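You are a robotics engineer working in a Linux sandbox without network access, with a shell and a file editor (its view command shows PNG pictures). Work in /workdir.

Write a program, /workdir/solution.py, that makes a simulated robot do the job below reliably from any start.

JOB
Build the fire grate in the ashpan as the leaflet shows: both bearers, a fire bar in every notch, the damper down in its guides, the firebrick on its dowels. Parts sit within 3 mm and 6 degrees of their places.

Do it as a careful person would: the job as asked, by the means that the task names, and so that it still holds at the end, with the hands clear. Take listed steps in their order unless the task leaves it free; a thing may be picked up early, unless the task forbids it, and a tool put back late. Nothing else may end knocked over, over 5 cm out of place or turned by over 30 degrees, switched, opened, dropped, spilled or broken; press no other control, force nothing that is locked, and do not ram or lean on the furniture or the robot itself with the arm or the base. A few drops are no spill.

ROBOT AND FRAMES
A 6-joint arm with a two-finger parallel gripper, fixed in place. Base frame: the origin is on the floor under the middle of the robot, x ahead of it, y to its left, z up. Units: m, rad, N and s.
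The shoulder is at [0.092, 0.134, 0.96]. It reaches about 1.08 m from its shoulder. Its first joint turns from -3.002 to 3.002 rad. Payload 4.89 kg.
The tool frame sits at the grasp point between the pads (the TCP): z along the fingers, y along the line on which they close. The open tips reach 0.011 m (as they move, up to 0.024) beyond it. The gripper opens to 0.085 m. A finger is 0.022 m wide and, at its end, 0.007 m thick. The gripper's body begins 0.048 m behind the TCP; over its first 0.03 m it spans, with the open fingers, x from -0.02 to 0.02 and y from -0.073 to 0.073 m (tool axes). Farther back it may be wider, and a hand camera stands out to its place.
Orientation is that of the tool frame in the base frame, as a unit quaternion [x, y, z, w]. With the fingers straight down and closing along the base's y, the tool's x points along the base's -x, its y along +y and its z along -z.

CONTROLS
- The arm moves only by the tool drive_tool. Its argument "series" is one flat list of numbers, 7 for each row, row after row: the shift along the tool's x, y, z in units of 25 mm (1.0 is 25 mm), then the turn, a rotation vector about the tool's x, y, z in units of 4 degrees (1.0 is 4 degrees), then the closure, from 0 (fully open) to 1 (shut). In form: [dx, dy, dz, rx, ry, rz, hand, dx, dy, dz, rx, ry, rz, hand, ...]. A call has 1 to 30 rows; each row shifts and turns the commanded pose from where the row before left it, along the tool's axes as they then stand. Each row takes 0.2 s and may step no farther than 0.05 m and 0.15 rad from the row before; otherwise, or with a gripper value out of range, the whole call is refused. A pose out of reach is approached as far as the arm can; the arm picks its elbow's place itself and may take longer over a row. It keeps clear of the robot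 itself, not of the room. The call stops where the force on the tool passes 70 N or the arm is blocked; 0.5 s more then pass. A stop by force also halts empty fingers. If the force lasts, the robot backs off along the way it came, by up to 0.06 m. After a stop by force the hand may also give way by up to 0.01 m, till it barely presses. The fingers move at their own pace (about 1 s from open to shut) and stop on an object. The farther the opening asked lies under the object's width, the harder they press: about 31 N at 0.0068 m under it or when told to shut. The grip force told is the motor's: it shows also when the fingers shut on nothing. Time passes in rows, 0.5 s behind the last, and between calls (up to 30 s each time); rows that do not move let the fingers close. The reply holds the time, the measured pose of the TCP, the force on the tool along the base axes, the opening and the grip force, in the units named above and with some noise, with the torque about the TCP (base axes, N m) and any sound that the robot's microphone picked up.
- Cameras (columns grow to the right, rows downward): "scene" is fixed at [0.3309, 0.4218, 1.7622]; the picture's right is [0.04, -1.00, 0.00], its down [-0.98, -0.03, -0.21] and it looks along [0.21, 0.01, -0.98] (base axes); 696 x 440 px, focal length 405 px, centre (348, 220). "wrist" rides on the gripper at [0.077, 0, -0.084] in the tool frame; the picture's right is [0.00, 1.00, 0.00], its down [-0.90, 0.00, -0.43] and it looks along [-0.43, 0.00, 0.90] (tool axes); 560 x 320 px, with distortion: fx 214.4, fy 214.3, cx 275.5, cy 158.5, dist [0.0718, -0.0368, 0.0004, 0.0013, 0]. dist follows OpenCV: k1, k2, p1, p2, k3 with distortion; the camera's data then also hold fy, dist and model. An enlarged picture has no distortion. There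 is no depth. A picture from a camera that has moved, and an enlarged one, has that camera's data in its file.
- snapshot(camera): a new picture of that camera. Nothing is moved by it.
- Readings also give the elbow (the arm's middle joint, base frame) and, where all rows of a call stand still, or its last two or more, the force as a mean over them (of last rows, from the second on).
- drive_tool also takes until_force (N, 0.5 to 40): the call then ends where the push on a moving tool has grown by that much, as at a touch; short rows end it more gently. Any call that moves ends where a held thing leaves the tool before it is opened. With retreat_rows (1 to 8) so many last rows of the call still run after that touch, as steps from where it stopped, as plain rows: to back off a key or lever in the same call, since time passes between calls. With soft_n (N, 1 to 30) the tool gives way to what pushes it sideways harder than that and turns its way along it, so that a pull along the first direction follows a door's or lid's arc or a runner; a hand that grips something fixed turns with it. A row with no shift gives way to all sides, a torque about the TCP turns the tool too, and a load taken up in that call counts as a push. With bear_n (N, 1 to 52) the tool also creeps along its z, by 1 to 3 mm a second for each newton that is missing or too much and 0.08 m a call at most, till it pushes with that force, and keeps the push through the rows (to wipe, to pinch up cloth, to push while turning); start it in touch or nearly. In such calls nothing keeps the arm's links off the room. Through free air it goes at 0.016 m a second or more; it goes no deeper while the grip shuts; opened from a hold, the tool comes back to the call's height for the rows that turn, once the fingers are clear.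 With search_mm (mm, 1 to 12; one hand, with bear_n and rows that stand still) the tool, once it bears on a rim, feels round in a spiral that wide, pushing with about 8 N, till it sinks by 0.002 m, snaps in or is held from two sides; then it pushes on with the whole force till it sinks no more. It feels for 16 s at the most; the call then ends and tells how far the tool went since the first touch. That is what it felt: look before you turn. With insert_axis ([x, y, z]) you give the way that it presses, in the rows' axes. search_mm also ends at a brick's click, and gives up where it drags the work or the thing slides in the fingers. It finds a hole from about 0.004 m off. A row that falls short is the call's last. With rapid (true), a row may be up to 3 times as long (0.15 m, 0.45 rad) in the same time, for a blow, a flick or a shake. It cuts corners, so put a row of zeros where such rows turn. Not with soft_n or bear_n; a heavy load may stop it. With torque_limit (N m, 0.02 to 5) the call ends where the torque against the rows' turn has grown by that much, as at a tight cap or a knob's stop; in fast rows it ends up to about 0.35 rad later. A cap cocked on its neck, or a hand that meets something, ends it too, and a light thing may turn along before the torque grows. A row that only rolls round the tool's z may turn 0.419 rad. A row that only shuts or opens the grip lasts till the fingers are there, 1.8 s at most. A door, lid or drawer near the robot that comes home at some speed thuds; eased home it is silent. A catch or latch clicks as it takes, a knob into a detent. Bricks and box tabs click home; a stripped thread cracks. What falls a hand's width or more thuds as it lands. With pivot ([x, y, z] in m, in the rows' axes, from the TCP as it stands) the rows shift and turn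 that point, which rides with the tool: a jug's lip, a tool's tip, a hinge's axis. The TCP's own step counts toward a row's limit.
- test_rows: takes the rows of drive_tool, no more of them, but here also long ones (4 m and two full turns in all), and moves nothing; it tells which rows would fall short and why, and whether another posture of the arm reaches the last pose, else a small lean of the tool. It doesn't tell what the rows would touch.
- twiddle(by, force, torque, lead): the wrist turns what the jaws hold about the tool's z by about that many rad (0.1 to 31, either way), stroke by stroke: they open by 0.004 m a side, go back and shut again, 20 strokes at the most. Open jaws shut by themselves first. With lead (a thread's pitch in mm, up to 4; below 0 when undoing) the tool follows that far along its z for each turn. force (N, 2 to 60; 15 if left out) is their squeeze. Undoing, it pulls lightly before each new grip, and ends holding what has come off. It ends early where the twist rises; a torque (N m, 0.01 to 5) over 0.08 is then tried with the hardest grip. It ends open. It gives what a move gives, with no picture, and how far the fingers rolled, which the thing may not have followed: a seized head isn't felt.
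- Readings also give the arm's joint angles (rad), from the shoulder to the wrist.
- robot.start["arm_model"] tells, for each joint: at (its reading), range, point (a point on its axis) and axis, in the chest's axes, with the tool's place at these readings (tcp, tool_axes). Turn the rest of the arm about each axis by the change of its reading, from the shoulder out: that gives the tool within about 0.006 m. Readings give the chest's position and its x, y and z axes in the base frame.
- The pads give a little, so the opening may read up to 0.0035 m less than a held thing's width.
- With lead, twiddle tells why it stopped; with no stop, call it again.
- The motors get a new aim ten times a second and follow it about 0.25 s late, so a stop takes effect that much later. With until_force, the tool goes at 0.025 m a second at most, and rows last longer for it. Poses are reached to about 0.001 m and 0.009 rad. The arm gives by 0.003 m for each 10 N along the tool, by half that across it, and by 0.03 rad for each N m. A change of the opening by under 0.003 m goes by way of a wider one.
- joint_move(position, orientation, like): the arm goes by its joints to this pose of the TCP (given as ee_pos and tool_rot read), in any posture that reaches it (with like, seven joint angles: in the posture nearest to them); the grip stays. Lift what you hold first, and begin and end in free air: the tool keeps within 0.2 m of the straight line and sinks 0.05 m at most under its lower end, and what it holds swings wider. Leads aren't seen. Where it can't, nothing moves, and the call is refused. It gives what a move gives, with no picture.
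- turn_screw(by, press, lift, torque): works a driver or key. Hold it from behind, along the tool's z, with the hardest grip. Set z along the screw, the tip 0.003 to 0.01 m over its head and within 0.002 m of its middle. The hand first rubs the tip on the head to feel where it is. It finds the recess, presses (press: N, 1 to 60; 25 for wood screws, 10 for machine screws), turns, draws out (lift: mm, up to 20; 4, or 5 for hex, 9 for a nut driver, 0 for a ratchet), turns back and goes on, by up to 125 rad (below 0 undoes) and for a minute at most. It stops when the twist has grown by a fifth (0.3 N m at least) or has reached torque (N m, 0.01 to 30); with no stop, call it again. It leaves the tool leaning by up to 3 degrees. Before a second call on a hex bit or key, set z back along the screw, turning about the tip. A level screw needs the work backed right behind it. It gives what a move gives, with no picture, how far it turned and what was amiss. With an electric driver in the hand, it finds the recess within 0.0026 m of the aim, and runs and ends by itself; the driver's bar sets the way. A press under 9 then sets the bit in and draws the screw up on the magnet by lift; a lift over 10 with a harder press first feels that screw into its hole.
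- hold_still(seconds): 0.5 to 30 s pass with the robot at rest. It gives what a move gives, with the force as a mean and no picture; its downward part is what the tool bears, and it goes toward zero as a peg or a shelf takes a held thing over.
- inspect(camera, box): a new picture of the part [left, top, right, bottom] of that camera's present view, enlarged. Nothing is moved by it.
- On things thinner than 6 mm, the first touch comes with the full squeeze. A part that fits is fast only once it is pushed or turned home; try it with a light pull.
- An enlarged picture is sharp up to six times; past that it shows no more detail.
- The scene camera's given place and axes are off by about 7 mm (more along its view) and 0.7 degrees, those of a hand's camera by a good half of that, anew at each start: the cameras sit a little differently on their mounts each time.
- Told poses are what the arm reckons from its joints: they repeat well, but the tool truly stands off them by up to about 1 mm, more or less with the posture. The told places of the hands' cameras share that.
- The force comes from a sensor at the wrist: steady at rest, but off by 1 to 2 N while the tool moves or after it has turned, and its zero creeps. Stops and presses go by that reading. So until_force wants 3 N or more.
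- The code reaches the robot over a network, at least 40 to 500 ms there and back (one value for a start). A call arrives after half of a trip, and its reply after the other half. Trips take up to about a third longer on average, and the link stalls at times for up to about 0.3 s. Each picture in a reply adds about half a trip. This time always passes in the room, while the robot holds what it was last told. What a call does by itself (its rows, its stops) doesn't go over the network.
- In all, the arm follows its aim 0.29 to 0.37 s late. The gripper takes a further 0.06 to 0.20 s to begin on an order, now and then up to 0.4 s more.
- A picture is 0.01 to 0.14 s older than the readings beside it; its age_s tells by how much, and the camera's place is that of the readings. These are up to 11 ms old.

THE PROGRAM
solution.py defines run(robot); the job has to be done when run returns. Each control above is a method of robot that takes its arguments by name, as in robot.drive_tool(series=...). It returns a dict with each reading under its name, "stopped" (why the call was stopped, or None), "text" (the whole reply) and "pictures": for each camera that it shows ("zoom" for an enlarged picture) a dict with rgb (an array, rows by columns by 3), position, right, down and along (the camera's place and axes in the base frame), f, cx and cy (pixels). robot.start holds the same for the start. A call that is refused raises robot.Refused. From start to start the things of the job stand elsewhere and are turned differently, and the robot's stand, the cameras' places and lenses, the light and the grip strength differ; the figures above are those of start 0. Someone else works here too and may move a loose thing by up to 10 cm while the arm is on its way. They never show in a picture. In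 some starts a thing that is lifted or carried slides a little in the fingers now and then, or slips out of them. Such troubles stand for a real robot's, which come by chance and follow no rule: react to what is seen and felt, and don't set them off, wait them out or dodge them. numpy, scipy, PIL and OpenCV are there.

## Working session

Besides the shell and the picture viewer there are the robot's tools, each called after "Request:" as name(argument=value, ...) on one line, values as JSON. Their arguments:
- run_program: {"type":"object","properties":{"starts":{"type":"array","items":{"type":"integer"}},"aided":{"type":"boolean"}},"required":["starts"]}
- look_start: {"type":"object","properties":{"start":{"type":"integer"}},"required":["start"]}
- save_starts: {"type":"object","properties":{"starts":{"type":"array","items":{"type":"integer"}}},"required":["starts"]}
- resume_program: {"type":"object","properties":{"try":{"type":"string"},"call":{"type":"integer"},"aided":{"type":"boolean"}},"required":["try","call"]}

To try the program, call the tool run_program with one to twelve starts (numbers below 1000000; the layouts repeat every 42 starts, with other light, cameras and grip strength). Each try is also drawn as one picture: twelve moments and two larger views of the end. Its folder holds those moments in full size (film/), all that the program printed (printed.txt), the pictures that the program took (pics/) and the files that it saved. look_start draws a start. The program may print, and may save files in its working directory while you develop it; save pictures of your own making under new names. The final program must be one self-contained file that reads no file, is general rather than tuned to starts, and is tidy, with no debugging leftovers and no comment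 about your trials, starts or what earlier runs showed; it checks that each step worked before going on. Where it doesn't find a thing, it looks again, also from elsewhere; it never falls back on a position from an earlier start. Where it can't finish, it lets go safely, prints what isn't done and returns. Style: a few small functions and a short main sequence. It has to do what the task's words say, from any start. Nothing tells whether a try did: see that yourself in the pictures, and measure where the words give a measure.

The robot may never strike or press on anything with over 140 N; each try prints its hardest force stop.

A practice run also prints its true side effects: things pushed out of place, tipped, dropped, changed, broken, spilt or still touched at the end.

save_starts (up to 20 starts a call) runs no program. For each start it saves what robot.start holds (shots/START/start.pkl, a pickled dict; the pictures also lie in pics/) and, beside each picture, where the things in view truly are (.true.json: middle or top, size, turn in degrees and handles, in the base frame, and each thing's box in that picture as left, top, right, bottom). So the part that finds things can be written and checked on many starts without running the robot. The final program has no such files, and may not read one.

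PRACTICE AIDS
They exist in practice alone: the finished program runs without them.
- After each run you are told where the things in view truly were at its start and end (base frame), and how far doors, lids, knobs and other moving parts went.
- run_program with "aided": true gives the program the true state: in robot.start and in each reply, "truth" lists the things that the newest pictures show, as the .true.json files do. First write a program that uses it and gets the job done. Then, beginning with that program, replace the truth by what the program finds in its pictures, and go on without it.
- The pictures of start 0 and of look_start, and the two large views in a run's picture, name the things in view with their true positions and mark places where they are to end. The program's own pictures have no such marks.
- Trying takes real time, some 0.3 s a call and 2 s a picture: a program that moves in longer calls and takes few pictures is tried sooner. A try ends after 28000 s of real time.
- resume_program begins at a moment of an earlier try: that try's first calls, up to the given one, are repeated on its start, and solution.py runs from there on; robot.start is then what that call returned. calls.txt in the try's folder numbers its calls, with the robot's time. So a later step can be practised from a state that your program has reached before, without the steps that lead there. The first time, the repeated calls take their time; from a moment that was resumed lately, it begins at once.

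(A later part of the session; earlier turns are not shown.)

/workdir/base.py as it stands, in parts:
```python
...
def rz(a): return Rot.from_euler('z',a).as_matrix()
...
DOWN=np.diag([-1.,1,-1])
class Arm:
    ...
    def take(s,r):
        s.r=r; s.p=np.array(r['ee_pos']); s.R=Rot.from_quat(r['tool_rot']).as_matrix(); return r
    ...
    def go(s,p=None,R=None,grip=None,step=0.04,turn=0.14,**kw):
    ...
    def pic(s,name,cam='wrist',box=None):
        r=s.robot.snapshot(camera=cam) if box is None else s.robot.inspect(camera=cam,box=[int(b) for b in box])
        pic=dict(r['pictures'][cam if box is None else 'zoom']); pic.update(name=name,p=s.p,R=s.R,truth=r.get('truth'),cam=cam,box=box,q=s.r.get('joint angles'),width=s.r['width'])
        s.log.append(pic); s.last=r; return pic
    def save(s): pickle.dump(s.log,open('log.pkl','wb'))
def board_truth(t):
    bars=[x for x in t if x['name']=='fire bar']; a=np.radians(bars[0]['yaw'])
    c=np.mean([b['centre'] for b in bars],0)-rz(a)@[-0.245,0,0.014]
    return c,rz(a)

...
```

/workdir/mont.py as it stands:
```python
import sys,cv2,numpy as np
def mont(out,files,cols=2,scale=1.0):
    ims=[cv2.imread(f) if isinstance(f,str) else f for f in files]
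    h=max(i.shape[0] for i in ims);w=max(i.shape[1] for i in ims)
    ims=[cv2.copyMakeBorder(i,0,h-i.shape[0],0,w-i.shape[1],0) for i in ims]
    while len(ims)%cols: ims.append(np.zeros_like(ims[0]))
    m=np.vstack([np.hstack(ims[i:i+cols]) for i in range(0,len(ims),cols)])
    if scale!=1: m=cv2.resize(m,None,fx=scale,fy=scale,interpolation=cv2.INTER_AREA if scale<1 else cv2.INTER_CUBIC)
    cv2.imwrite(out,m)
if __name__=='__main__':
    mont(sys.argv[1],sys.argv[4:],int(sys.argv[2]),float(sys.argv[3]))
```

```bash
cd /workdir; python3 -c "
import pickle,numpy as np
from base import *
from mont import mont
np.set_printoptions(precision=5,suppress=True)
L=pickle.load(open('runs/007_start23/log.pkl','rb'))
A=[];T=[]
for p in L:
    C=np.array([p['right'],p['down'],p['along']]).T
    A.append(p['R'].T@C);T.append(p['R'].T@(p['position']-p['p']))
print(np.mean(A,0),np.mean(T,0),np.std(T,0))
A=[];T=[]
for s in range(30):
    d=pickle.load(open(f'shots/{s}/start.pkl','rb'));p=d['pictures']['wrist'];R=Rot.from_quat(d['tool_rot']).as_matrix()
    C=np.array([p['right'],p['down'],p['along']]).T
    A.append(R.T@C);T.append(R.T@(p['position']-d['ee_pos']))
print(np.mean(A,0),np.mean(T,0),np.std(T,0))
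for p in L[:4]: print(p['box'],p['f'],p['cx'],p['cy'],p['rgb'].shape,p.keys())
mont('pics/a.png',[L[i]['rgb'][:,:,::-1] for i in (2,3,5,6,7,8,10,11,12,15,16,17,20,21,22)],3)
"
```

```text
[[ 0.00028 -0.90284 -0.42999]
 [ 1.       0.00016  0.00033]
 [-0.00025 -0.42999  0.90284]] [ 0.07675 -0.00006 -0.08413] [0.00031 0.00023 0.00018]
[[ 0.00003 -0.90275 -0.43014]
 [ 1.       0.00002 -0.00001]
 [ 0.00001 -0.43013  0.90275]] [ 0.07683 -0.00002 -0.08398] [0.00028 0.00026 0.0002 ]
[154.26086956521738, 80.43478260869564, 397.7391304347826, 219.56521739130437] 493.8 280.5 179.4 (318, 560, 3) dict_keys(['position', 'right', 'down', 'along', 'f', 'cx', 'cy', 'age_s', 'rgb', 'name', 'p', 'R', 'truth', 'cam', 'box', 'q', 'width'])
[154.26086956521738, 80.43478260869564, 397.7391304347826, 219.56521739130437] 493.8 280.5 179.4 (318, 560, 3) dict_keys(['position', 'right', 'down', 'along', 'f', 'cx', 'cy', 'age_s', 'rgb', 'name', 'p', 'R', 'truth', 'cam', 'box', 'q', 'width'])
[206.0, 110.0, 346.0, 190.0] 853.9 278.3 192.6 (318, 560, 3) dict_keys(['position', 'right', 'down', 'along', 'f', 'cx', 'cy', 'age_s', 'rgb', 'name', 'p', 'R', 'truth', 'cam', 'box', 'q', 'width'])
[206.0, 110.0, 346.0, 190.0] 853.9 278.3 192.6 (318, 560, 3) dict_keys(['position', 'right', 'down', 'along', 'f', 'cx', 'cy', 'age_s', 'rgb', 'name', 'p', 'R', 'truth', 'cam', 'box', 'q', 'width'])
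```

View /workdir/pics/a.png

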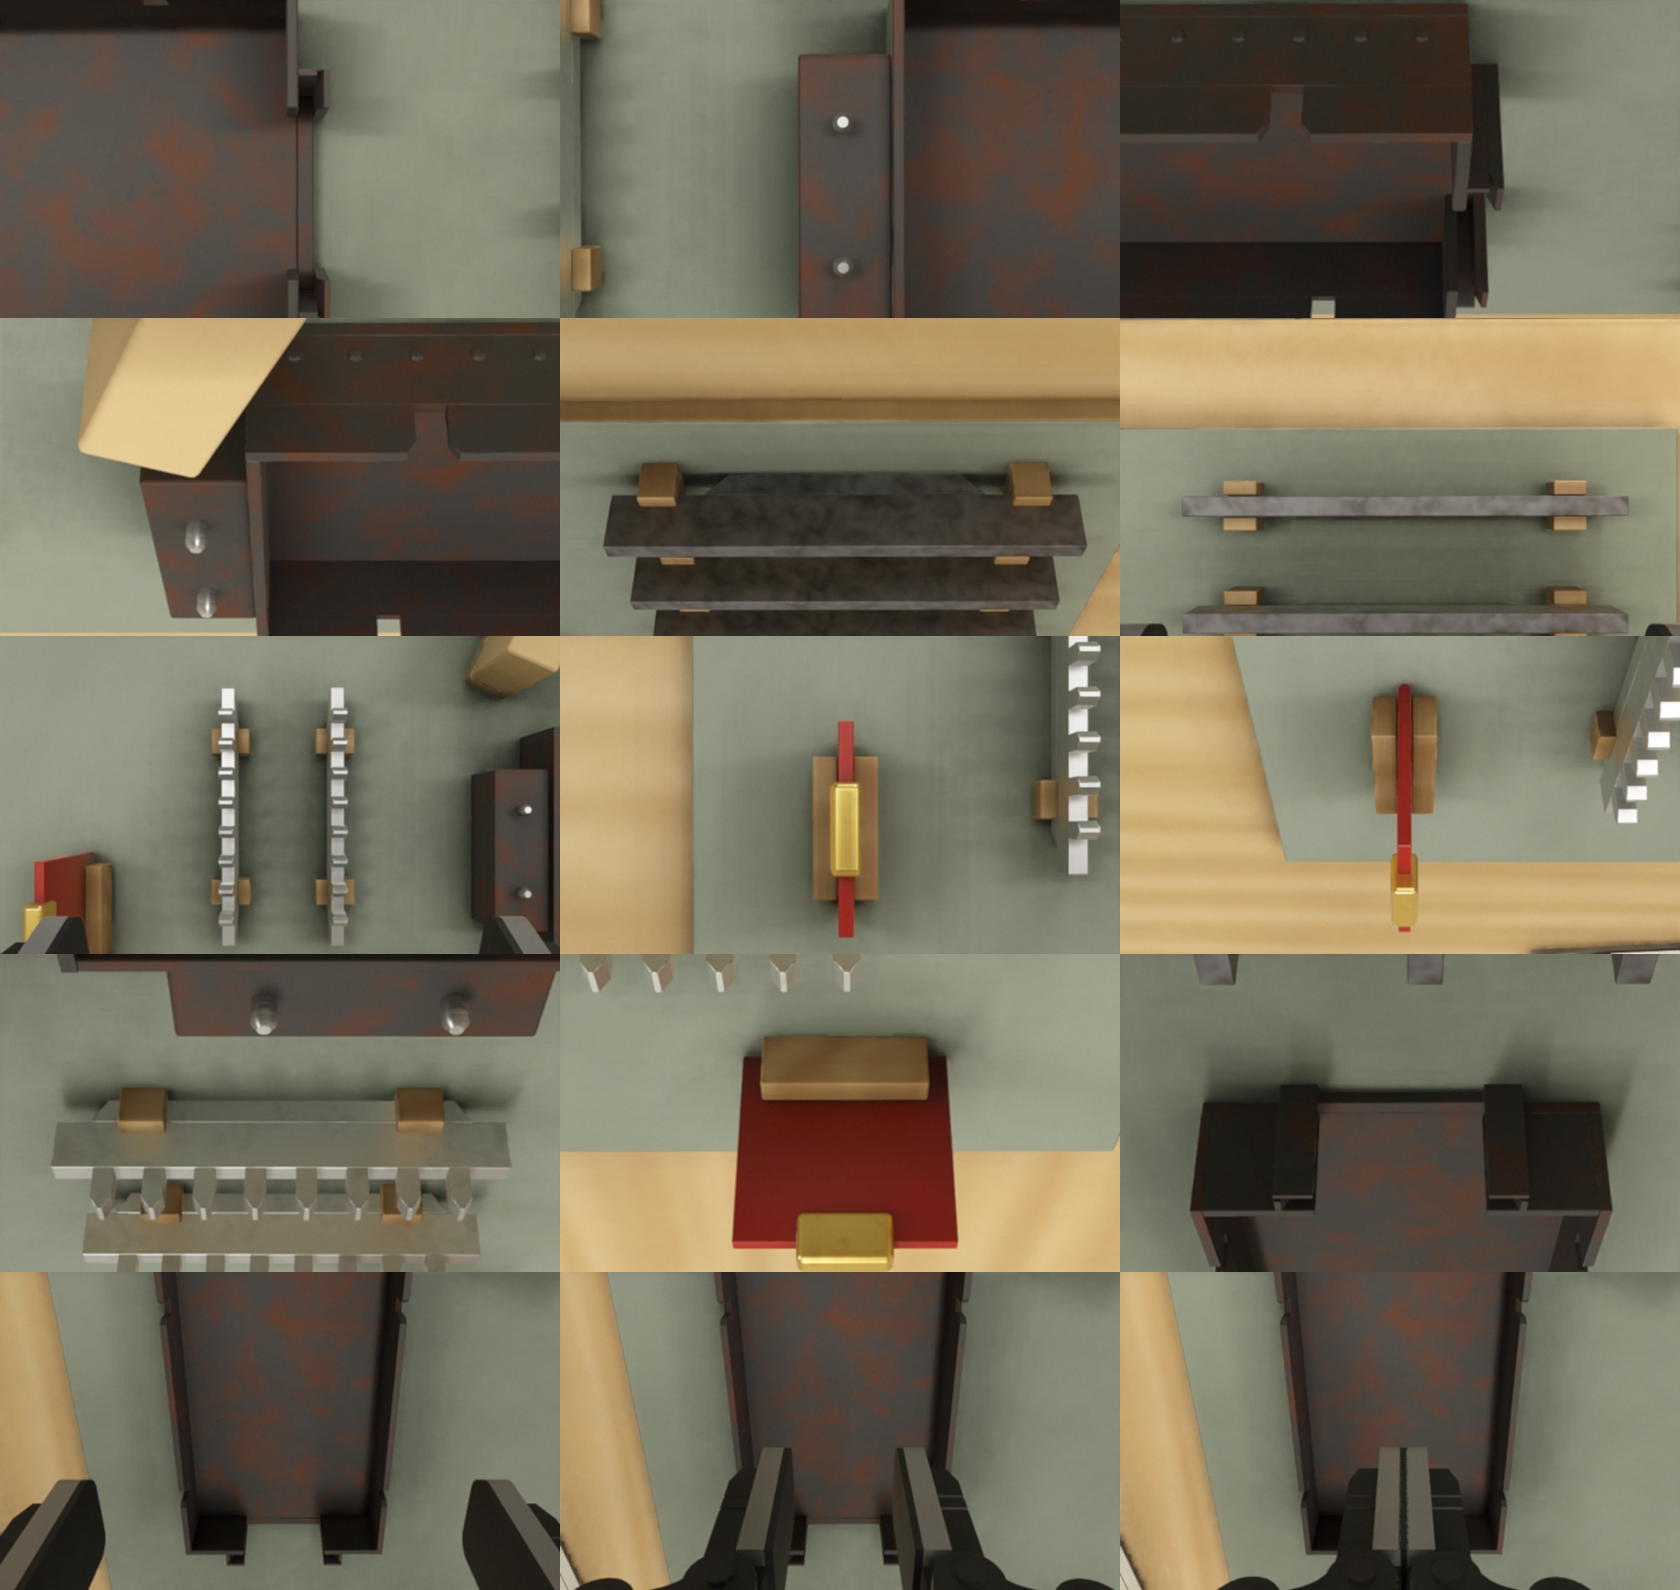

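```bash
cd /workdir; cat > eng.py <<'E'
import cv2
import numpy as np
from scipy.spatial import ConvexHull
from scipy.spatial.transform import Rotation

MM = 0.001
inv = np.linalg.inv
norm = np.linalg.norm


def pose(shift=(0, 0, 0), turn=(0, 0, 0)):
    """The 4x4 pose with this origin and this rotation vector."""
    T = np.eye(4)
    T[:3, :3] = cv2.Rodrigues(np.array(turn, float))[0]
    T[:3, 3] = shift
    return T


def at(x=0, y=0, z=0):
    """A shift, in mm."""
    return pose(np.array([x, y, z]) * MM)


def turned(x=0, y=0, z=0):
    """A turn, as a rotation vector in degrees."""
    return pose(turn=np.radians([x, y, z]))


def carry(T, points):
    return points @ T[:3, :3].T + T[:3, 3]


def prism(outline, axis, low, high):
    """The corners of a convex outline (mm) drawn out along an axis."""
    return np.array([np.insert(np.array(p, float), axis, h) for h in (low, high) for p in outline]) * MM


def box(x0, x1, y0, y1, z0, z1):
    return prism([(x0, y0), (x1, y0), (x1, y1), (x0, y1)], 2, z0, z1)


class Shape:
    """A union of convex prisms, with points sampled along its edges."""

    def __init__(self, solids, spacing=2 * MM):
        self.corners = np.vstack(solids)
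        self.planes = np.array([np.resize(np.unique(ConvexHull(s).equations.round(7), axis=0), (8, 4)) for s in solids])
        rows = []
        for solid, planes in zip(solids, self.planes):
            n = len(solid) // 2
            for i in range(n):
                for a, b in solid[[[i, (i + 1) % n], [n + i, n + (i + 1) % n], [i, n + i]]]:
                    faces = np.unique(planes[abs(planes @ np.append((a + b) / 2, 1)) < 1e-6, :3], axis=0)
                    count = int(norm(b - a) / spacing)
                    rows += [(a + (b - a) * (k + 0.5) / count, (b - a) / norm(b - a), *faces) for k in range(count)]
        points, tangents, n1, n2 = np.array(rows).transpose(1, 0, 2)
        filled = [self.gap(points + 0.0002 * way) < 0 for way in (n1 - n2, n2 - n1, n1 + n2)]
        real = np.sum(filled, axis=0) % 2 == 0
        self.points, self.tangents, self.normals = points[real], tangents[real], np.stack([n1, n2])[:, real]

    def gap(self, points):
        """About how far each point lies outside the shape."""
        return (self.planes[..., :3] @ points.T + self.planes[..., 3:]).max(1).min(0)

    def hides(self, eye, points):
        """Which of the points the shape hides from the eye."""
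        height = (self.planes[..., :3] @ eye + self.planes[..., 3] + 0.00005)[..., None]
        rate = self.planes[..., :3] @ (points - eye).T + 1e-12
        cross = -height / rate
        enter = np.where(rate < 0, cross, 0).max(1)
        leave = np.where(rate > 0, cross, 1).min(1)
        return (enter < leave).any(0)


class View:
    def __init__(self, picture):
        self.told = np.eye(4)
        self.told[:3] = np.column_stack([picture[k] for k in ("right", "down", "along", "position")])
        self.told[:3, :3] = Rotation.from_matrix(self.told[:3, :3]).as_matrix()
        self.f, self.centre = picture["f"], np.array([picture["cx"], picture["cy"]]) - 0.5
        self.rgb = picture["rgb"]
        self.image = cv2.GaussianBlur(np.log(self.rgb.astype(np.float32) + 20), (0, 0), 0.7)

    def project(self, points):
        return self.f * points[..., :2] / np.maximum(points[..., 2:], 0.01) + self.centre

    def sample(self, pixels):
        flat = pixels.reshape(len(pixels), -1, 2).astype(np.float32)
        return cv2.remap(self.image, flat, None, cv2.INTER_LINEAR, borderMode=cv2.BORDER_REPLICATE).reshape(*pixels.shape[:-1], 3)

    def edges(self, shape, T, others):
        """The shape's visible edge points: their indices, pixels and normals in the picture."""
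        points = carry(T, shape.points)
        pixels = self.project(points)
        index = np.flatnonzero(((pixels > 3) & (pixels < np.array(self.rgb.shape[1::-1]) - 4)).all(1))
        for other, U in [(shape, T), *others]:
            index = index[~other.hides(inv(U)[:3, 3], carry(inv(U), points[index]))]
        way = self.project(points[index] + MM * shape.tangents[index] @ T[:3, :3].T) - pixels[index]
        way /= norm(way, axis=1, keepdims=True) + 1e-9
        return index, pixels[index], way[:, ::-1] * [1, -1]

    def match(self, pixels, normals, reach):
        """For each edge point, how far along its normal the picture's edge lies, and how strong it is."""
        steps = np.arange(-int(2 * reach) - 3, int(2 * reach) + 4)
        line = pixels[:, None] + steps[:, None] * normals[:, None]
        side = (normals[:, ::-1] * [1, -1])[:, None]
        profile = np.mean([self.sample(line + k * side) for k in (-1.5, 0, 1.5)], axis=0)
        slope = norm(profile[:, 2:] - profile[:, :-2], axis=2)
        before, here, after = slope[:, :-2], slope[:, 1:-1], slope[:, 2:]
        offset = steps[2:-2] + 0.5 * (after - before) / np.maximum(2 * here - before - after, 1e-6)
        strength = np.where((here >= before) & (here > after), here ** 2 / (here ** 2 + 0.12 ** 2), 0)
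        best = np.arange(len(pixels)), (strength * np.exp(-0.5 * (offset / reach) ** 2)).argmax(1)
        return np.where(strength[best] > 0, offset[best], 0), strength[best]
E
cat > geo0.py <<'E'
from eng import *
import pickle
from mont import mont
np.set_printoptions(precision=2,suppress=True,linewidth=150)
L=pickle.load(open('runs/007_start23/log.pkl','rb'))[:20]
V=[View(p) for p in L]
u,v=0.13,0.635
B0=pose([(u+v)/2**.5,(v-u)/2**.5,0.749],[0,0,-np.pi/4])
pan=Shape([box(-88,88,-53,-50,0,36),box(-88,88,50,53,0,36),box(85,88,-50,50,0,36),box(-88,-85,-50,-22,0,36),box(-88,-85,22,50,0,36),box(88,112,-35,35,0,26),box(-88,85,-50,50,0,3)])
bar=Shape([box(-76,76,-3.5,3.5,8,28)])
board=Shape([box(-350,350,-150,150,-0.3,0)],5*MM)
dam=Shape([box(-2,2,-28,28,0,58)])
items=[(pan,at(0,35)),(board,at()),(dam,at(300,65))]+[(bar,at(-245,40*k)) for k in range(-3,4)]
def T(x,v): return inv(v.told@pose(x[:3],x[3:6]))@B0@pose(x[6:9],[0,0,x[9]])
def fit(x,reaches,items):
  for reach in reaches:
    M=[]
    for v in V:
        t=T(x,v); P=[];Q=[];N=[];W=[]
        for s,U in items:
            i,px,n=v.edges(s,t@U,[(s2,t@U2) for s2,U2 in items if U2 is not U])
            if len(i)==0: continue
            o,w=v.match(px,n,reach); P.append(carry(U,s.points[i]));Q.append(px+o[:,None]*n);N.append(n);W.append(w)
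        M.append([np.concatenate(a) for a in (P,Q,N,W)])
    res=lambda x:np.concatenate([((v.project(carry(T(x,v),P))-Q)*N).sum(1) for v,(P,Q,N,W) in zip(V,M)])
    W=np.concatenate([m[3] for m in M])
    for it in range(3):
        r=res(x);J=np.array([(res(x+1e-6*e)-r)/1e-6 for e in np.eye(len(x))]).T
        w=W/(1+(r/(reach*0.5))**2)
        x=x-np.linalg.solve(J.T@(J*w[:,None]),J.T@(w*r))
    print(reach,x*1000,np.median(abs(r)).round(2))
  return x
def draw(v,t,items,k=1):
    im=cv2.resize(v.rgb[:,:,::-1],None,fx=k,fy=k,interpolation=cv2.INTER_CUBIC)
    im=(255*(im/255.)**0.7).astype(np.uint8)
    for s,U in items:
        i,px,n=v.edges(s,t@U,[(s2,t@U2) for s2,U2 in items if U2 is not U])
        for p in ((px+.5)*k-.5).round().astype(int): im[p[1],p[0]]=(0,255,0)
    return im
if __name__=='__main__':
    x=fit(np.zeros(10),[20,15,10,10,6,6,4,3,2,2],items)
    np.save('x23.npy',x)
    mont('pics/a.png',[draw(V[i],T(x,V[i]),items) for i in (0,1,2,3,5,7,14,16,17)],3)
E
time python3 geo0.py
```

```text
20 [ 0.34  4.45  1.69 21.   -6.76  2.77 -0.01  0.73 -1.58 -1.32] 2.19
15 [ 0.26  6.38  2.52 28.99 -6.95  4.14 -0.21  0.95 -1.89 -1.58] 1.81
10 [ 0.26  6.55  2.94 29.58 -6.98  4.02 -0.23  1.01 -1.87 -1.44] 1.58
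10 [ 0.14  6.56  3.05 29.65 -6.64  4.03 -0.21  1.01 -1.88 -1.43] 1.57
6 [-0.02  6.64  3.16 29.97 -6.03  3.82 -0.16  0.96 -1.77 -1.56] 1.39
6 [-0.08  6.71  3.24 30.22 -5.87  3.74 -0.13  0.92 -1.71 -1.69] 1.35
4 [ 0.01  6.82  3.46 30.91 -6.18  3.73 -0.07  0.84 -1.74 -1.86] 1.24
3 [-0.02  6.97  3.69 31.86 -6.22  3.86  0.    0.75 -1.78 -2.02] 1.16
2 [-0.08  7.25  3.94 33.24 -6.2   3.84  0.09  0.68 -1.79 -2.17] 1.06
2 [-0.16  7.4   4.08 34.03 -6.04  3.72  0.13  0.63 -1.78 -2.22] 1.04
real	0m2.582s
user	0m2.405s
sys	0m0.249s
```

View /workdir/pics/a.png

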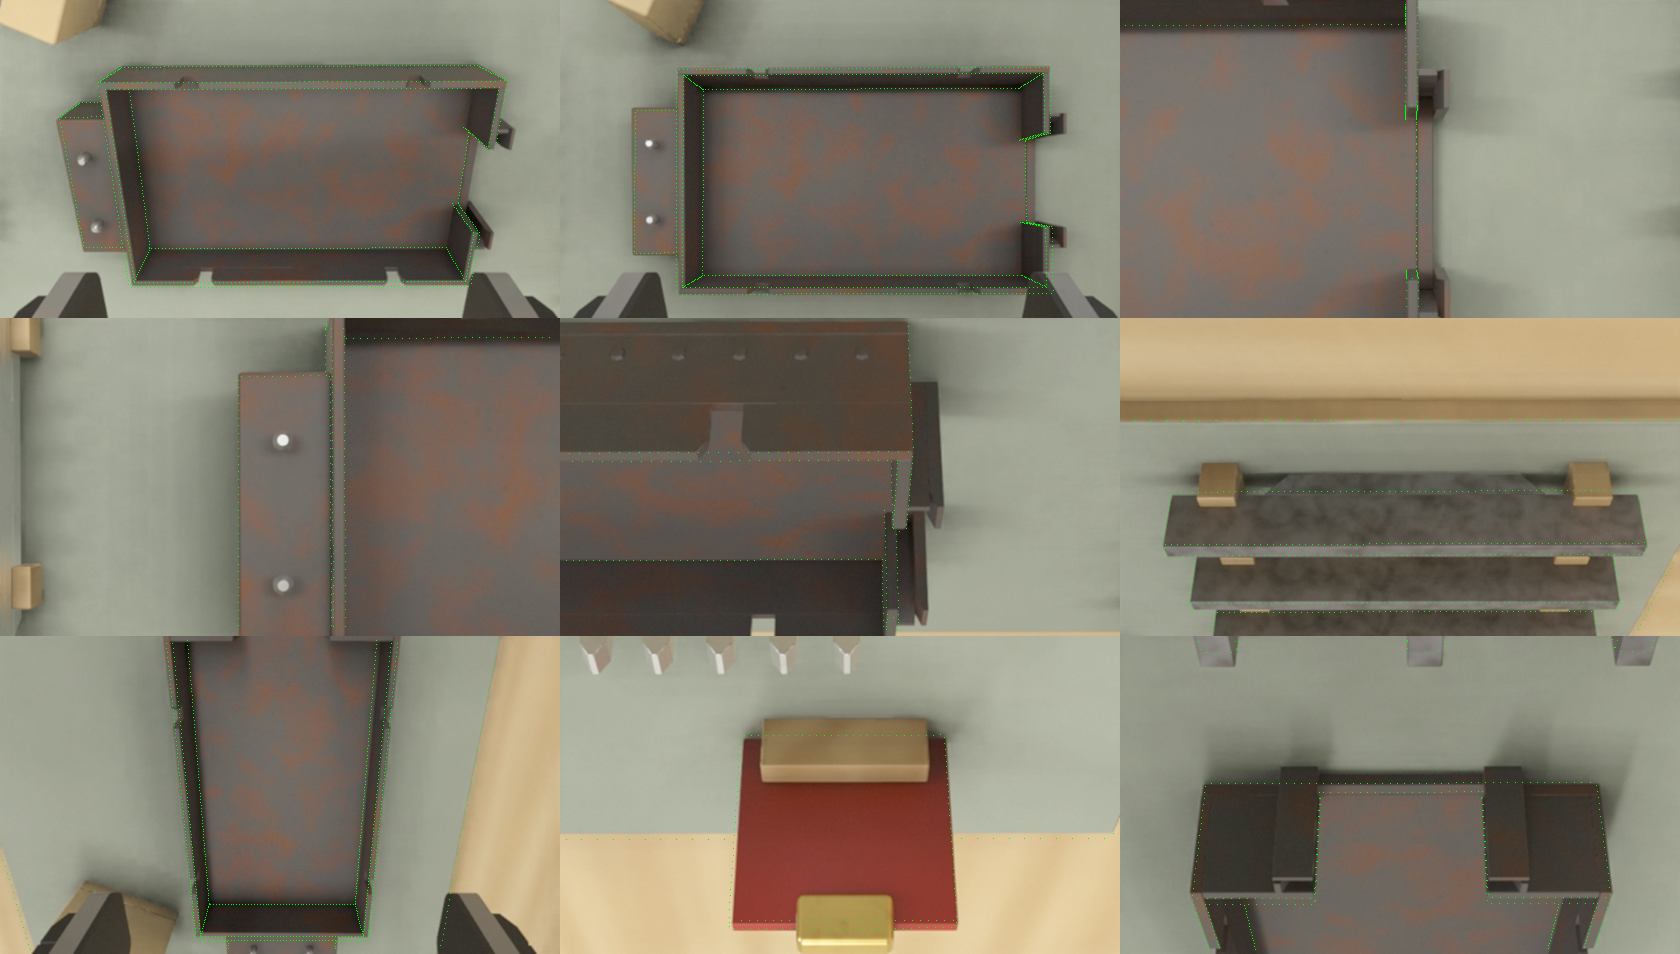

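```bash
cd /workdir; cat > geo1.py <<'E'
from geo0 import *
G=dict(px=88,pxi=85,py=53,pyi=50,h=36,fl=3,op=21,sx=50,sw=3.6,sc=5.5,sz=24,scz=33,l0=88.5,l1=112,ly=35,lh=26,
 gx=-96,gxi=-93.3,gy=31,gyi=28.8,gh=36,ghs=32,goi=21,sill=3,dx=100.5,dy=19,dz=37,
 bb=8.5,b1=46,b0=38,eb=7,et=22,e1=49,e0=46,pitch=13,tw=2.5,tt=0.75,tz=29,dh=58,dt=2,kz=54,ky=11,
 hx=59,hl=6,hi=4,ho=9,hh=12,ehy=37,ehl=6,ehi=3.5,eho=9,ehh=12,dhl=20,dhi=2.5,dho=9,dhh=16,panx=0.,pany=35)
def mirror(s,ax): 
    m=np.ones(3);m[ax]=-1
    return s+[a*m for a in s]
def build(G):
    g=type('G',(),G)
    wall=mirror([prism([(0,g.sz),(g.sx-g.sw,g.sz),(g.sx-g.sw,g.scz),(g.sx-g.sc,g.h),(0,g.h)],1,g.pyi,g.py),
        prism([(g.px,g.sz),(g.sx+g.sw,g.sz),(g.sx+g.sw,g.scz),(g.sx+g.sc,g.h),(g.px,g.h)],1,g.pyi,g.py)],0)
    pan=Shape(mirror(wall+[box(-g.px,g.px,g.pyi,g.py,0,g.sz),box(-g.px,-g.pxi,g.op,g.pyi,g.fl,g.h),box(g.gx,g.gxi,g.goi,g.gy,0,g.gh),box(g.gxi,-g.px,g.gyi,g.gy,0,g.ghs)],1)+
        [box(g.pxi,g.px,-g.pyi,g.pyi,0,g.h),box(g.l0,g.l1,-g.ly,g.ly,0,g.lh),box(-g.px,g.pxi,-g.pyi,g.pyi,0,g.fl),box(g.gxi,-g.px,-g.gyi,g.gyi,0,g.sill)],1.5137*MM)
    bar=Shape([box(-76,76,-3.5,3.5,g.bb,28),prism([(-g.b1,g.bb),(-g.b0,0),(g.b0,0),(g.b1,g.bb)],1,-3.5,3.5)],2.0137*MM)
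    tooth=np.array([(-g.tw,g.et),(g.tw,g.et),(g.tw,g.tz),(g.tt,33),(-g.tt,33),(-g.tw,g.tz)])
    bearer=Shape([box(-3,3,-59,59,g.eb,g.et),prism([(-g.e1,g.eb),(-g.e0,0),(g.e0,0),(g.e1,g.eb)],0,-3,3)]+[prism(tooth+[g.pitch*(k-3.5),0],0,-3,3) for k in range(8)],1.2137*MM)
    dam=Shape([box(-g.dt,g.dt,-28,28,0,g.dh),box(-4,4,-g.ky,g.ky,g.kz,64)],1.5137*MM)
    hb=Shape(mirror(mirror([box(g.hx-g.hl,g.hx+g.hl,g.hi,g.ho,0,g.hh)],0),1),2.0137*MM)
    he=Shape(mirror(mirror([box(g.ehi,g.eho,g.ehy-g.ehl,g.ehy+g.ehl,0,g.ehh)],0),1),2.0137*MM)
    hd=Shape(mirror([box(g.dhi,g.dho,-g.dhl,g.dhl,0,g.dhh)],0),2.0137*MM)
    return [(pan,at(g.panx,g.pany)),(board,at()),(dam,at(300,65)),(hd,at(300,65))]+[(s,at(-245,40*k)) for k in range(-3,4) for s in (bar,hb)]+[(s,at(x,20)) for x in (180,230) for s in (bearer,he)]
n=len(V)
def T2(x,k): return inv(pose(x[10+3*k:13+3*k])@V[k].told@pose(x[:3],x[3:6]))@B0@pose(x[6:9],[0,0,x[9]])
if __name__=='__main__':
  x=np.r_[np.load('x23.npy'),np.zeros(3*n)];G0=dict(G);keys=list(G)
  for reach in [4,4,3,3,2,2,1.5,1.5,1.5]:
    items=build(G);M=[];start=np.cumsum([0]+[len(s.points) for s,U in items])
    allp=lambda items:np.vstack([carry(U,s.points) for s,U in items])
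    for k,v in enumerate(V):
        t=T2(x,k); P=[];Q=[];N=[];W=[]
        for (s,U),st in zip(items,start):
            i,px,nn=v.edges(s,t@U,[(s2,t@U2) for s2,U2 in items if U2 is not U])
            if len(i)==0: continue
            o,w=v.match(px,nn,reach); P.append(st+i);Q.append(px+o[:,None]*nn);N.append(nn);W.append(w)
        M.append([np.concatenate(a) for a in (P,Q,N,W)])
    res=lambda x,A:np.concatenate([((V[k].project(carry(T2(x,k),A[P]))-Q)*N).sum(1) for k,(P,Q,N,W) in enumerate(M)])
    W=np.concatenate([m[3] for m in M]);A=allp(items)
    r=res(x,A);J=[(res(x+1e-6*e,A)-r)/1e-6 for e in np.eye(len(x))]
    for key in keys:
        A2=allp(build({**G,key:G[key]+1e-5}))
        J.append((res(x,A2)-r)/1e-5 if len(A2)==len(A) else r*0)
    J=np.array(J).T
    w=W/(1+(r/(reach*0.5))**2)
    pr=np.r_[[1/0.004**2]*3,[1/0.007**2]*3,np.zeros(4),np.full(3*n,30/0.0005**2),np.full(len(keys),1.)]
    cur=np.r_[x,[G[k]-G0[k] for k in keys]]
    d=-np.linalg.solve(J.T@(J*w[:,None])+np.diag(pr),J.T@(w*r)+pr*cur)
    x=x+d[:len(x)]
    for k,e in zip(keys,d[len(x):]): G[k]+=e
    print(reach,x[:10]*1000,np.median(abs(r)).round(2))
  print({k:round(float(v),1) for k,v in G.items()});print((x[10:].reshape(-1,3)*1000).T)
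  pickle.dump((x,G),open('g.pkl','wb'))
  mont('pics/a.png',[draw(V[i],T2(x,i),items) for i in (2,5,7,8,10,12,15,16,17)],3)
E
time python3 geo1.py
```

```text
4 [ 0.11  4.32  3.29 21.51 -7.13  2.83  0.27  0.61 -1.12 -1.48] 1.23
4 [ 0.16  1.91  2.69 11.65 -7.45  2.17  0.32  0.54 -0.49 -0.92] 0.86
3 [ 0.08  0.69  2.44  6.64 -7.33  1.79  0.36  0.48 -0.24 -0.67] 0.56
3 [ 0.04 -0.02  2.28  3.64 -7.29  1.6   0.35  0.45 -0.11 -0.55] 0.41
2 [-0.02 -0.46  2.13  1.77 -7.2   1.49  0.32  0.44 -0.02 -0.49] 0.34
2 [-0.07 -0.71  2.02  0.76 -7.09  1.49  0.32  0.42  0.04 -0.46] 0.3
1.5 [-0.08 -0.81  1.98  0.32 -7.08  1.47  0.32  0.43  0.08 -0.47] 0.29
1.5 [-0.08 -0.84  1.96  0.2  -7.09  1.45  0.32  0.43  0.11 -0.47] 0.27
1.5 [-0.07 -0.85  1.96  0.14 -7.11  1.44  0.32  0.43  0.12 -0.48] 0.27
{'px': 88.0, 'pxi': 85.1, 'py': 54.0, 'pyi': 51.0, 'h': 33.5, 'fl': 3.9, 'op': 22.0, 'sx': 50.0, 'sw': 3.5, 'sc': 5.4, 'sz': 21.5, 'scz': 30.6, 'l0': 88.4, 'l1': 111.9, 'ly': 35.8, 'lh': 29.4, 'gx': -95.9, 'gxi': -92.8, 'gy': 32.1, 'gyi': 28.6, 'gh': 33.5, 'ghs': 31.7, 'goi': 22.2, 'sill': 3.5, 'dx': 100.5, 'dy': 19.0, 'dz': 37.0, 'bb': 9.1, 'b1': 45.9, 'b0': 37.2, 'eb': 7.1, 'et': 20.7, 'e1': 50.0, 'e0': 45.9, 'pitch': 13.0, 'tw': 2.7, 'tt': 0.7, 'tz': 29.2, 'dh': 57.9, 'dt': 1.9, 'kz': 51.2, 'ky': 11.7, 'hx': 60.0, 'hl': 5.9, 'hi': 3.5, 'ho': 9.0, 'hh': 13.4, 'ehy': 36.1, 'ehl': 5.8, 'ehi': 3.3, 'eho': 8.9, 'ehh': 10.6, 'dhl': 22.0, 'dhi': 2.9, 'dho': 10.0, 'dhh': 15.8, 'panx': -0.0, 'pany': 35.0}
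[[-0.02 -0.13  0.13  0.02 -0.26 -0.01 -0.16  0.02  0.01  0.12 -0.01  0.01  0.02  0.03  0.16 -0.09 -0.01 -0.    0.12  0.05]
 [-0.04 -0.01 -0.12  0.1   0.15  0.09  0.17 -0.14 -0.1  -0.04 -0.15 -0.04  0.07  0.01  0.04 -0.02  0.   -0.03 -0.02  0.06]
 [ 0.   -0.07 -0.    0.02 -0.01  0.06  0.12 -0.17 -0.07 -0.12 -0.04  0.07  0.17  0.1   0.03 -0.21  0.14 -0.07  0.04  0.02]]
real	0m52.668s
user	0m53.013s
sys	0m0.776s
```

View /workdir/pics/a.png

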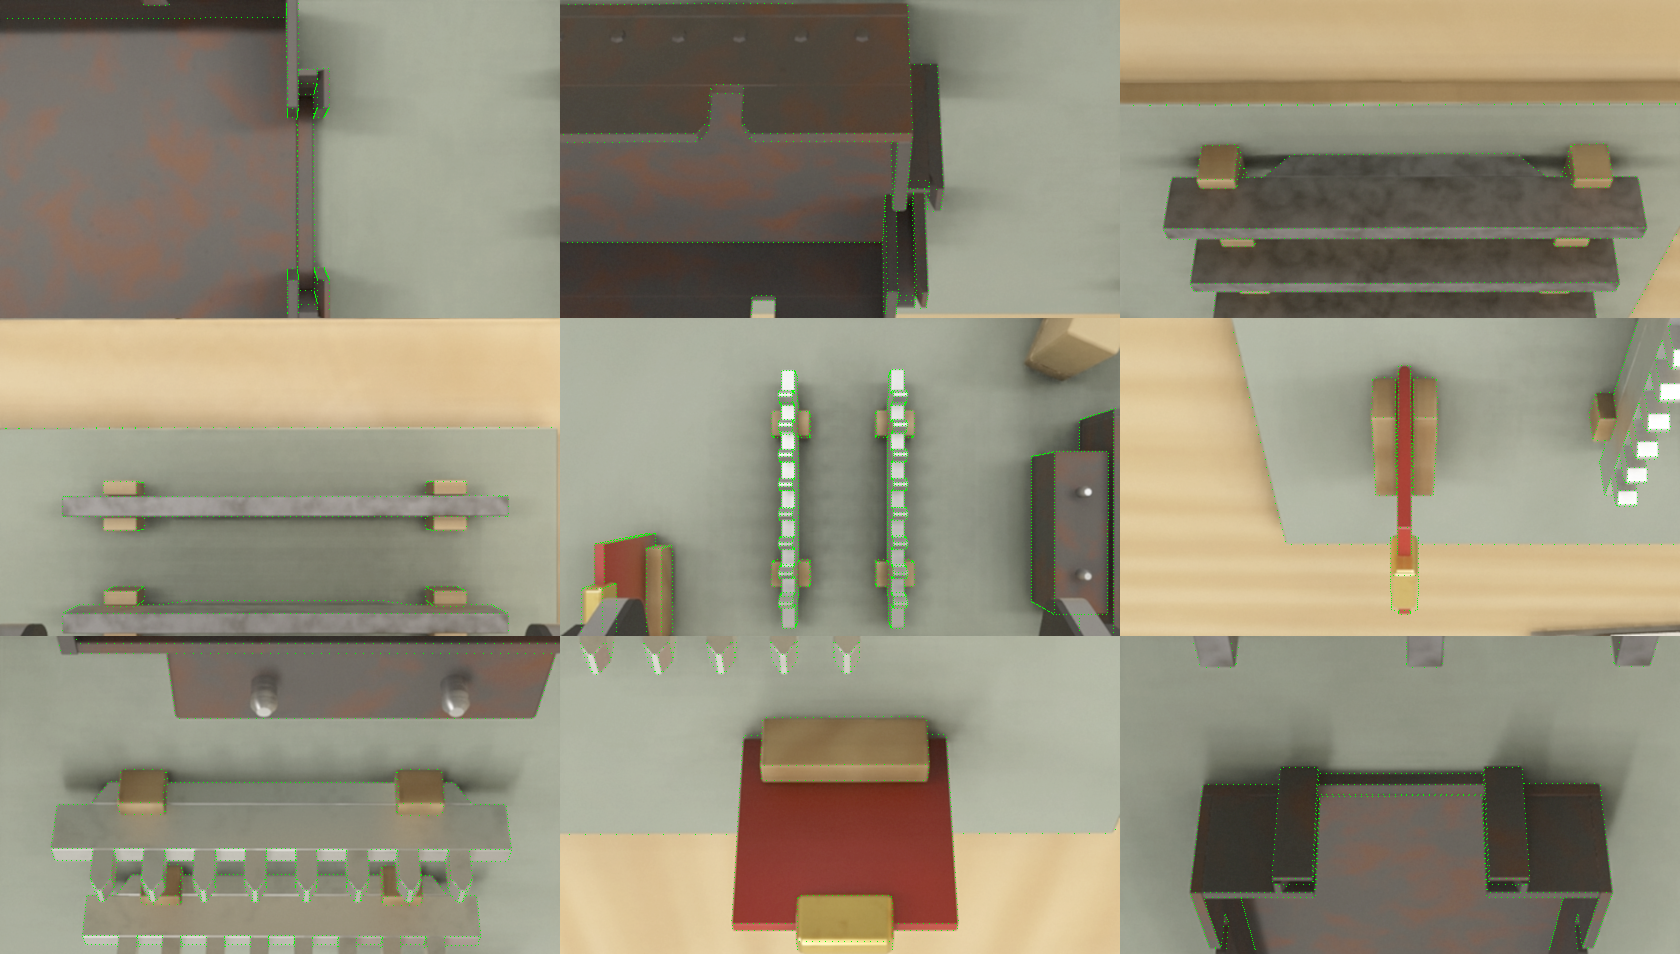

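```bash
cd /workdir; cat > t.py <<'E'
from geo1 import *
x,G=pickle.load(open('g.pkl','rb'))
v=V[3];C=inv(T2(x,3)@at(0,35))
g=v.rgb.min(2).astype(float)
for px in ((283,122),(283,267)):
    w=g[px[1]-10:px[1]+11,px[0]-10:px[0]+11];m=w>0.85*w[10,10];yy,xx=np.nonzero(m)
    p=np.array([xx.mean(),yy.mean()])+px-10
    d=C[:3,:3]@np.r_[(p-v.centre)/v.f,1];print((C[:3,3]+d*(0.0365-C[2,3])/d[2])*1000,m.sum())
E
python3 t.py
cat base.py > solution.py; cat >> solution.py <<'E'
def run(robot):
    a=Arm(robot); c,B=board_truth(robot.start['truth'])
    uv=B.T@c; uv[0]=0.03+0.05*round((uv[0]-0.03)/0.05); uv[1]=0.035+0.05*round((uv[1]-0.035)/0.05); uv[2]=0.749; c=B@uv
    W=lambda x,y,z:c+B@np.array([x,y,z])/1000
    cl=lambda w:1-w/85
    def rep(n): r=a.r; print(n,(B.T@(a.p-c)*1000).round(1),r['wrist_force'],r['moment'],r['width'],r['grasp_force'],r['stopped'],[l for l in r['text'].split('\n') if l.split(':')[0] not in ('time','ee_pos','tool_rot','wrist_force','moment','width','grasp_force','joint angles','elbow','chest position','chest axes') and not l.startswith('joints')])
    R=B@rz(np.pi/2)@DOWN
    a.go(W(-40,-90,150),R)
    for w in (7,22,68):
        a.go(W(-40,-90,32),grip=cl(w)); a.go(W(-40,-90,5),step=0.001,until_force=3); rep('touch'); a.take(robot.hold_still(seconds=0.5)); rep('still')
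        a.go(W(-40,-90,32)); rep('up')
    a.go(W(-40,-90,130))
    def zoomscene(name,p,z=5):
        s=robot.start['pictures']['scene']; d=p-s['position']; u=s['f']*(d@s['right'])/(d@s['along'])+s['cx']; v=s['f']*(d@s['down'])/(d@s['along'])+s['cy']
        return a.pic(name,'scene',[u-348/z,v-220/z,u+348/z,v+220/z])
    def job(name,src,dst,yaw,top,depth,foot,short,wd):
        R=B@rz(np.radians(yaw))@DOWN
        a.go(W(*src,130),R,grip=cl(24)); a.go(W(*src,top-depth+24+10)); a.go(W(*src,top-depth+24),until_force=5); a.go(grip=1); rep(name+' grip')
        a.go(W(*src,top-depth+24+20),step=0.01); a.go(W(*src,130)); a.go(W(*dst,130)); z=foot+top-depth+24
        a.go(W(*dst,z+(34 if name=='damper' else 24))); a.take(robot.hold_still(seconds=0.5)); rep(' above')
        a.pic(name,box=[30,20,522,300]); zoomscene(name,W(*dst,50),4)
        a.go(W(*dst,z+short-2),step=0.002,until_force=4); rep(' down')
        a.go(grip=cl(wd+5)); a.go(W(*dst,130)); a.pic(name+' done',box=[30,20,522,300])
        t=min((t for t in a.last['truth'] if name in t['name']),key=lambda t:np.linalg.norm(t['centre']-W(*dst,foot+top/2)))
        print('  ->',(B.T@(t['centre']-W(*dst,foot+top/2))*1000).round(1),t['yaw'],t['tilt'])
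    job('bearer',(180,20),(-50,35),90,33,20,14.5,0,6)
    job('bearer',(230,20),(50,35),90,33,20,14.5,0,6)
    for i,k in enumerate((0,1,-1)):
        job('bar',(-245,-120+40*i),(0,35+13*k),0,28,(6,7,10)[i],26.5,0,7)
    job('damper',(300,65),(-90.7,35),90,64,12,3.5,0,8)
    a.save()
E
```

```text
[100.31 -18.06  36.5 ] 84
[100.34  18.06  36.5 ] 81
```

Request:
run_program(starts=[19], aided=true)

```text
start 19: the program ran to its end; ended at 142 s after 104 calls; force stops 0; side effects: none; picture: runs/008_start19/film.png
truly, at the start (base frame, m): grate bearer middle [0.753, 0.244, 0.765], turned -45.0 degrees; grate bearer middle [0.788, 0.209, 0.765], turned -45.0 degrees; fire bar middle [0.354, 0.445, 0.763], turned -45.0 degrees; fire bar middle [0.382, 0.474, 0.763], turned -45.0 degrees; fire bar middle [0.41, 0.502, 0.763], turned -45.0 degrees; fire bar middle [0.438, 0.53, 0.763], turned -45.0 degrees; fire bar middle [0.467, 0.559, 0.763], turned -45.0 degrees; fire bar middle [0.495, 0.587, 0.763], turned -45.0 degrees; fire bar middle [0.523, 0.615, 0.763], turned -45.0 degrees; damper plate middle [0.87, 0.191, 0.781], turned -45.0 degrees; firebrick middle [0.734, 0.083, 0.775], turned 9.0 degrees
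truly, at the end (base frame, m): grate bearer middle [0.742, 0.256, 0.76], turned 135.0 degrees; grate bearer middle [0.672, 0.347, 0.78], turned -45.0 degrees; fire bar middle [0.612, 0.41, 0.767], turned -47.0 degrees; fire bar middle [0.62, 0.418, 0.767], turned -45.0 degrees; fire bar middle [0.601, 0.399, 0.767], turned -45.0 degrees; fire bar middle [0.438, 0.53, 0.763], turned -45.0 degrees; fire bar middle [0.467, 0.559, 0.763], turned -45.0 degrees; fire bar middle [0.495, 0.587, 0.763], turned -45.0 degrees; fire bar middle [0.523, 0.615, 0.763], turned -45.0 degrees; damper plate middle [0.572, 0.446, 0.813], turned -45.0 degrees; firebrick middle [0.734, 0.083, 0.775], turned 9.0 degrees; fire grate board middle [0.612, 0.357, 0.752], turned -45.0 degrees; ashpan middle [0.642, 0.376, 0.767], turned -45.0 degrees; leaflet middle [0.776, 0.654, 0.873], turned -33.0 degrees
ar along as the tool got ["stopped in row 10: the force on the tool changed by as much as was asked; the commanded pose now lies on the row's line, as far along as the tool got"]
  -> [-0.2 -0.9  0. ] -45.0 0
bar grip [-244.  -119.8   43.7] [-0.7, -0.1, 0.6] [-0.02, -0.02, -0.01] 0.0068 20.7 None ['mean force: [-0.47, 0.24, 0.57]']
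 above [ 0.3 35.4 95.6] [-0.1, 0.0, -1.4] [0.01, -0.03, 0.01] 0.0068 20.7 None ['mean force: [-0.03, 0.02, -1.41]']
 down [ 0.6 35.5 71. ] [-0.9, 0.3, 1.8] [-0.14, -0.07, -0.02] 0.0068 20.5 None []
  -> [ -0.4   1.2 -10.5] -45.0 15
bar grip [-243.7  -79.6   41.9] [0.0, 0.0, 0.4] [-0.12, 0.1, -0.01] 0.0068 20.9 None ['mean force: [0.11, 0.17, 0.21]']
 above [ 0.7 48.8 94.6] [0.8, 0.1, -1.4] [-0.01, 0.12, 0.01] 0.0068 21.2 None ['mean force: [0.53, 0.31, -1.5]']
 down [ 0.8 48.6 70.3] [-0.3, -0.2, -1.9] [0.03, -0.05, 0.0] 0.0068 20.9 stopped in row 14: the force on the tool changed by as much as was asked; the commanded pose now lies on the row's line, as far along as the tool got ["stopped in row 14: the force on the tool changed by as much as was asked; the commanded pose now lies on the row's line, as far along as the tool got"]
  -> [ -0.4   1.  -11.5] -45.0 15
bar grip [-245.1  -40.5   43.1] [0.4, 1.0, -0.2] [-0.01, -0.06, 0.0] 0.0068 21.1 None ['mean force: [0.22, 0.39, -0.14]']
 above [-0.  21.9 93.1] [0.1, 0.2, -1.9] [-0.04, 0.02, 0.0] 0.0068 21.2 None ['mean force: [0.12, 0.33, -1.89]']
 down [ 0.  22.5 70.6] [-0.1, -0.4, -1.9] [0.05, -0.01, 0.0] 0.0068 20.7 stopped in row 14: the force on the tool changed by as much as was asked; the commanded pose now lies on the row's line, as far along as the tool got ["stopped in row 14: the force on the tool changed by as much as was asked; the commanded pose now lies on the row's line, as far along as the tool got"]
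  -> [ -1.1   0.8 -11.5] -45.0 15
damper grip [299.7  64.8  74.7] [-0.8, -0.1, -0.6] [0.04, -0.12, 0.0] 0.008 20.9 None ['mean force: [-1.02, -0.2, -0.58]']
 above [-90.8  34.7 113.9] [0.0, -0.4, -1.7] [0.05, 0.0, 0.0] 0.008 21.0 None ['mean force: [-0.35, -0.19, -1.68]']
 down [-90.7  34.9 106.8] [0.1, 0.2, 0.5] [-0.05, -0.02, 0.0] 0.008 21.2 stopped in row 7: the force on the tool changed by as much as was asked; the commanded pose now lies on the row's line, as far along as the tool got ["stopped in row 7: the force on the tool changed by as much as was asked; the commanded pose now lies on the row's line, as far along as the tool got"]
  -> [-0.2 -0.2 28.5] -45.0 0
```

```bash
cd /workdir; head -17 runs/008_start19/printed.txt | sed 's/: the force on the tool changed[^["]*//g' | cut -c1-330
```

```text
touch [-39.6 -90.5  24.4] [0.4, 0.5, 0.1] [-0.05, 0.02, 0.01] 0.0068 0.1 stopped in row 11["stopped in row 11"]
still [-39.6 -90.5  24.4] [0.1, 0.5, -0.3] [-0.07, 0.03, 0.01] 0.0068 0.1 None ['mean force: [0.19, 0.62, -0.31]']
up [-40.7 -89.5  31.4] [-0.4, 0.5, -1.3] [-0.06, -0.07, -0.01] 0.0068 0.0 None []
touch [-40.6 -90.   24.1] [0.7, -0.1, 1.1] [0.0, 0.09, 0.0] 0.022 0.1 stopped in row 10["stopped in row 10"]
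still [-40.6 -90.   24.1] [0.4, 0.0, 0.7] [-0.01, 0.07, 0.0] 0.022 0.0 None ['mean force: [0.55, 0.1, 0.95]']
up [-39.3 -90.2  31.8] [0.3, -0.1, 0.3] [0.02, 0.04, 0.0] 0.022 0.1 None []
touch [-39.4 -89.8  16.7] [0.3, 0.4, 0.8] [-0.07, 0.03, 0.01] 0.0684 0.4 stopped in row 18["stopped in row 18"]
still [-39.4 -89.8  16.7] [0.0, 0.2, 0.2] [-0.03, 0.02, 0.01] 0.0684 0.0 None ['mean force: [0.25, 0.39, 0.54]']
up [-40.6 -89.9  31.4] [0.1, 0.1, -0.2] [-0.03, 0.02, -0.01] 0.0684 0.1 None []
bearer grip [179.8  20.   37. ] [0.9, -0.3, 0.0] [-0.06, 0.05, 0.0] 0.0061 20.3 None ['mean force: [0.54, -0.14, 0.33]']
 above [-47.8  34.4  75.6] [0.9, -0.4, -0.6] [0.05, 0.12, 0.0] 0.0 15.4 None ['mean force: [0.58, -0.29, -0.49]']
 down [-47.6  34.6  49.2] [-0.5, 0.8, 1.2] [-0.14, -0.06, 0.01] 0.0 16.3 None []
  -> [213.7 -14.3 -20. ] 135.0 118
bearer grip [230.4  20.1  36.7] [-2.6, 2.5, -0.1] [0.1, 0.13, -0.02] 0.0061 20.4 None ['mean force: [-1.59, 1.39, -0.07]']
 above [51.9 34.5 75.4] [0.0, -0.9, -1.2] [0.14, -0.01, 0.01] 0.0061 20.0 None ['mean force: [0.04, -0.48, -1.17]']
 down [51.4 34.6 62.1] [-1.2, 2.1, -1.2] [-0.03, 0.09, 0.02] 0.0061 20.3 stopped in row 10["stopped in row 10"]
  -> [-0.2 -0.9  0. ] -45.0 0
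```

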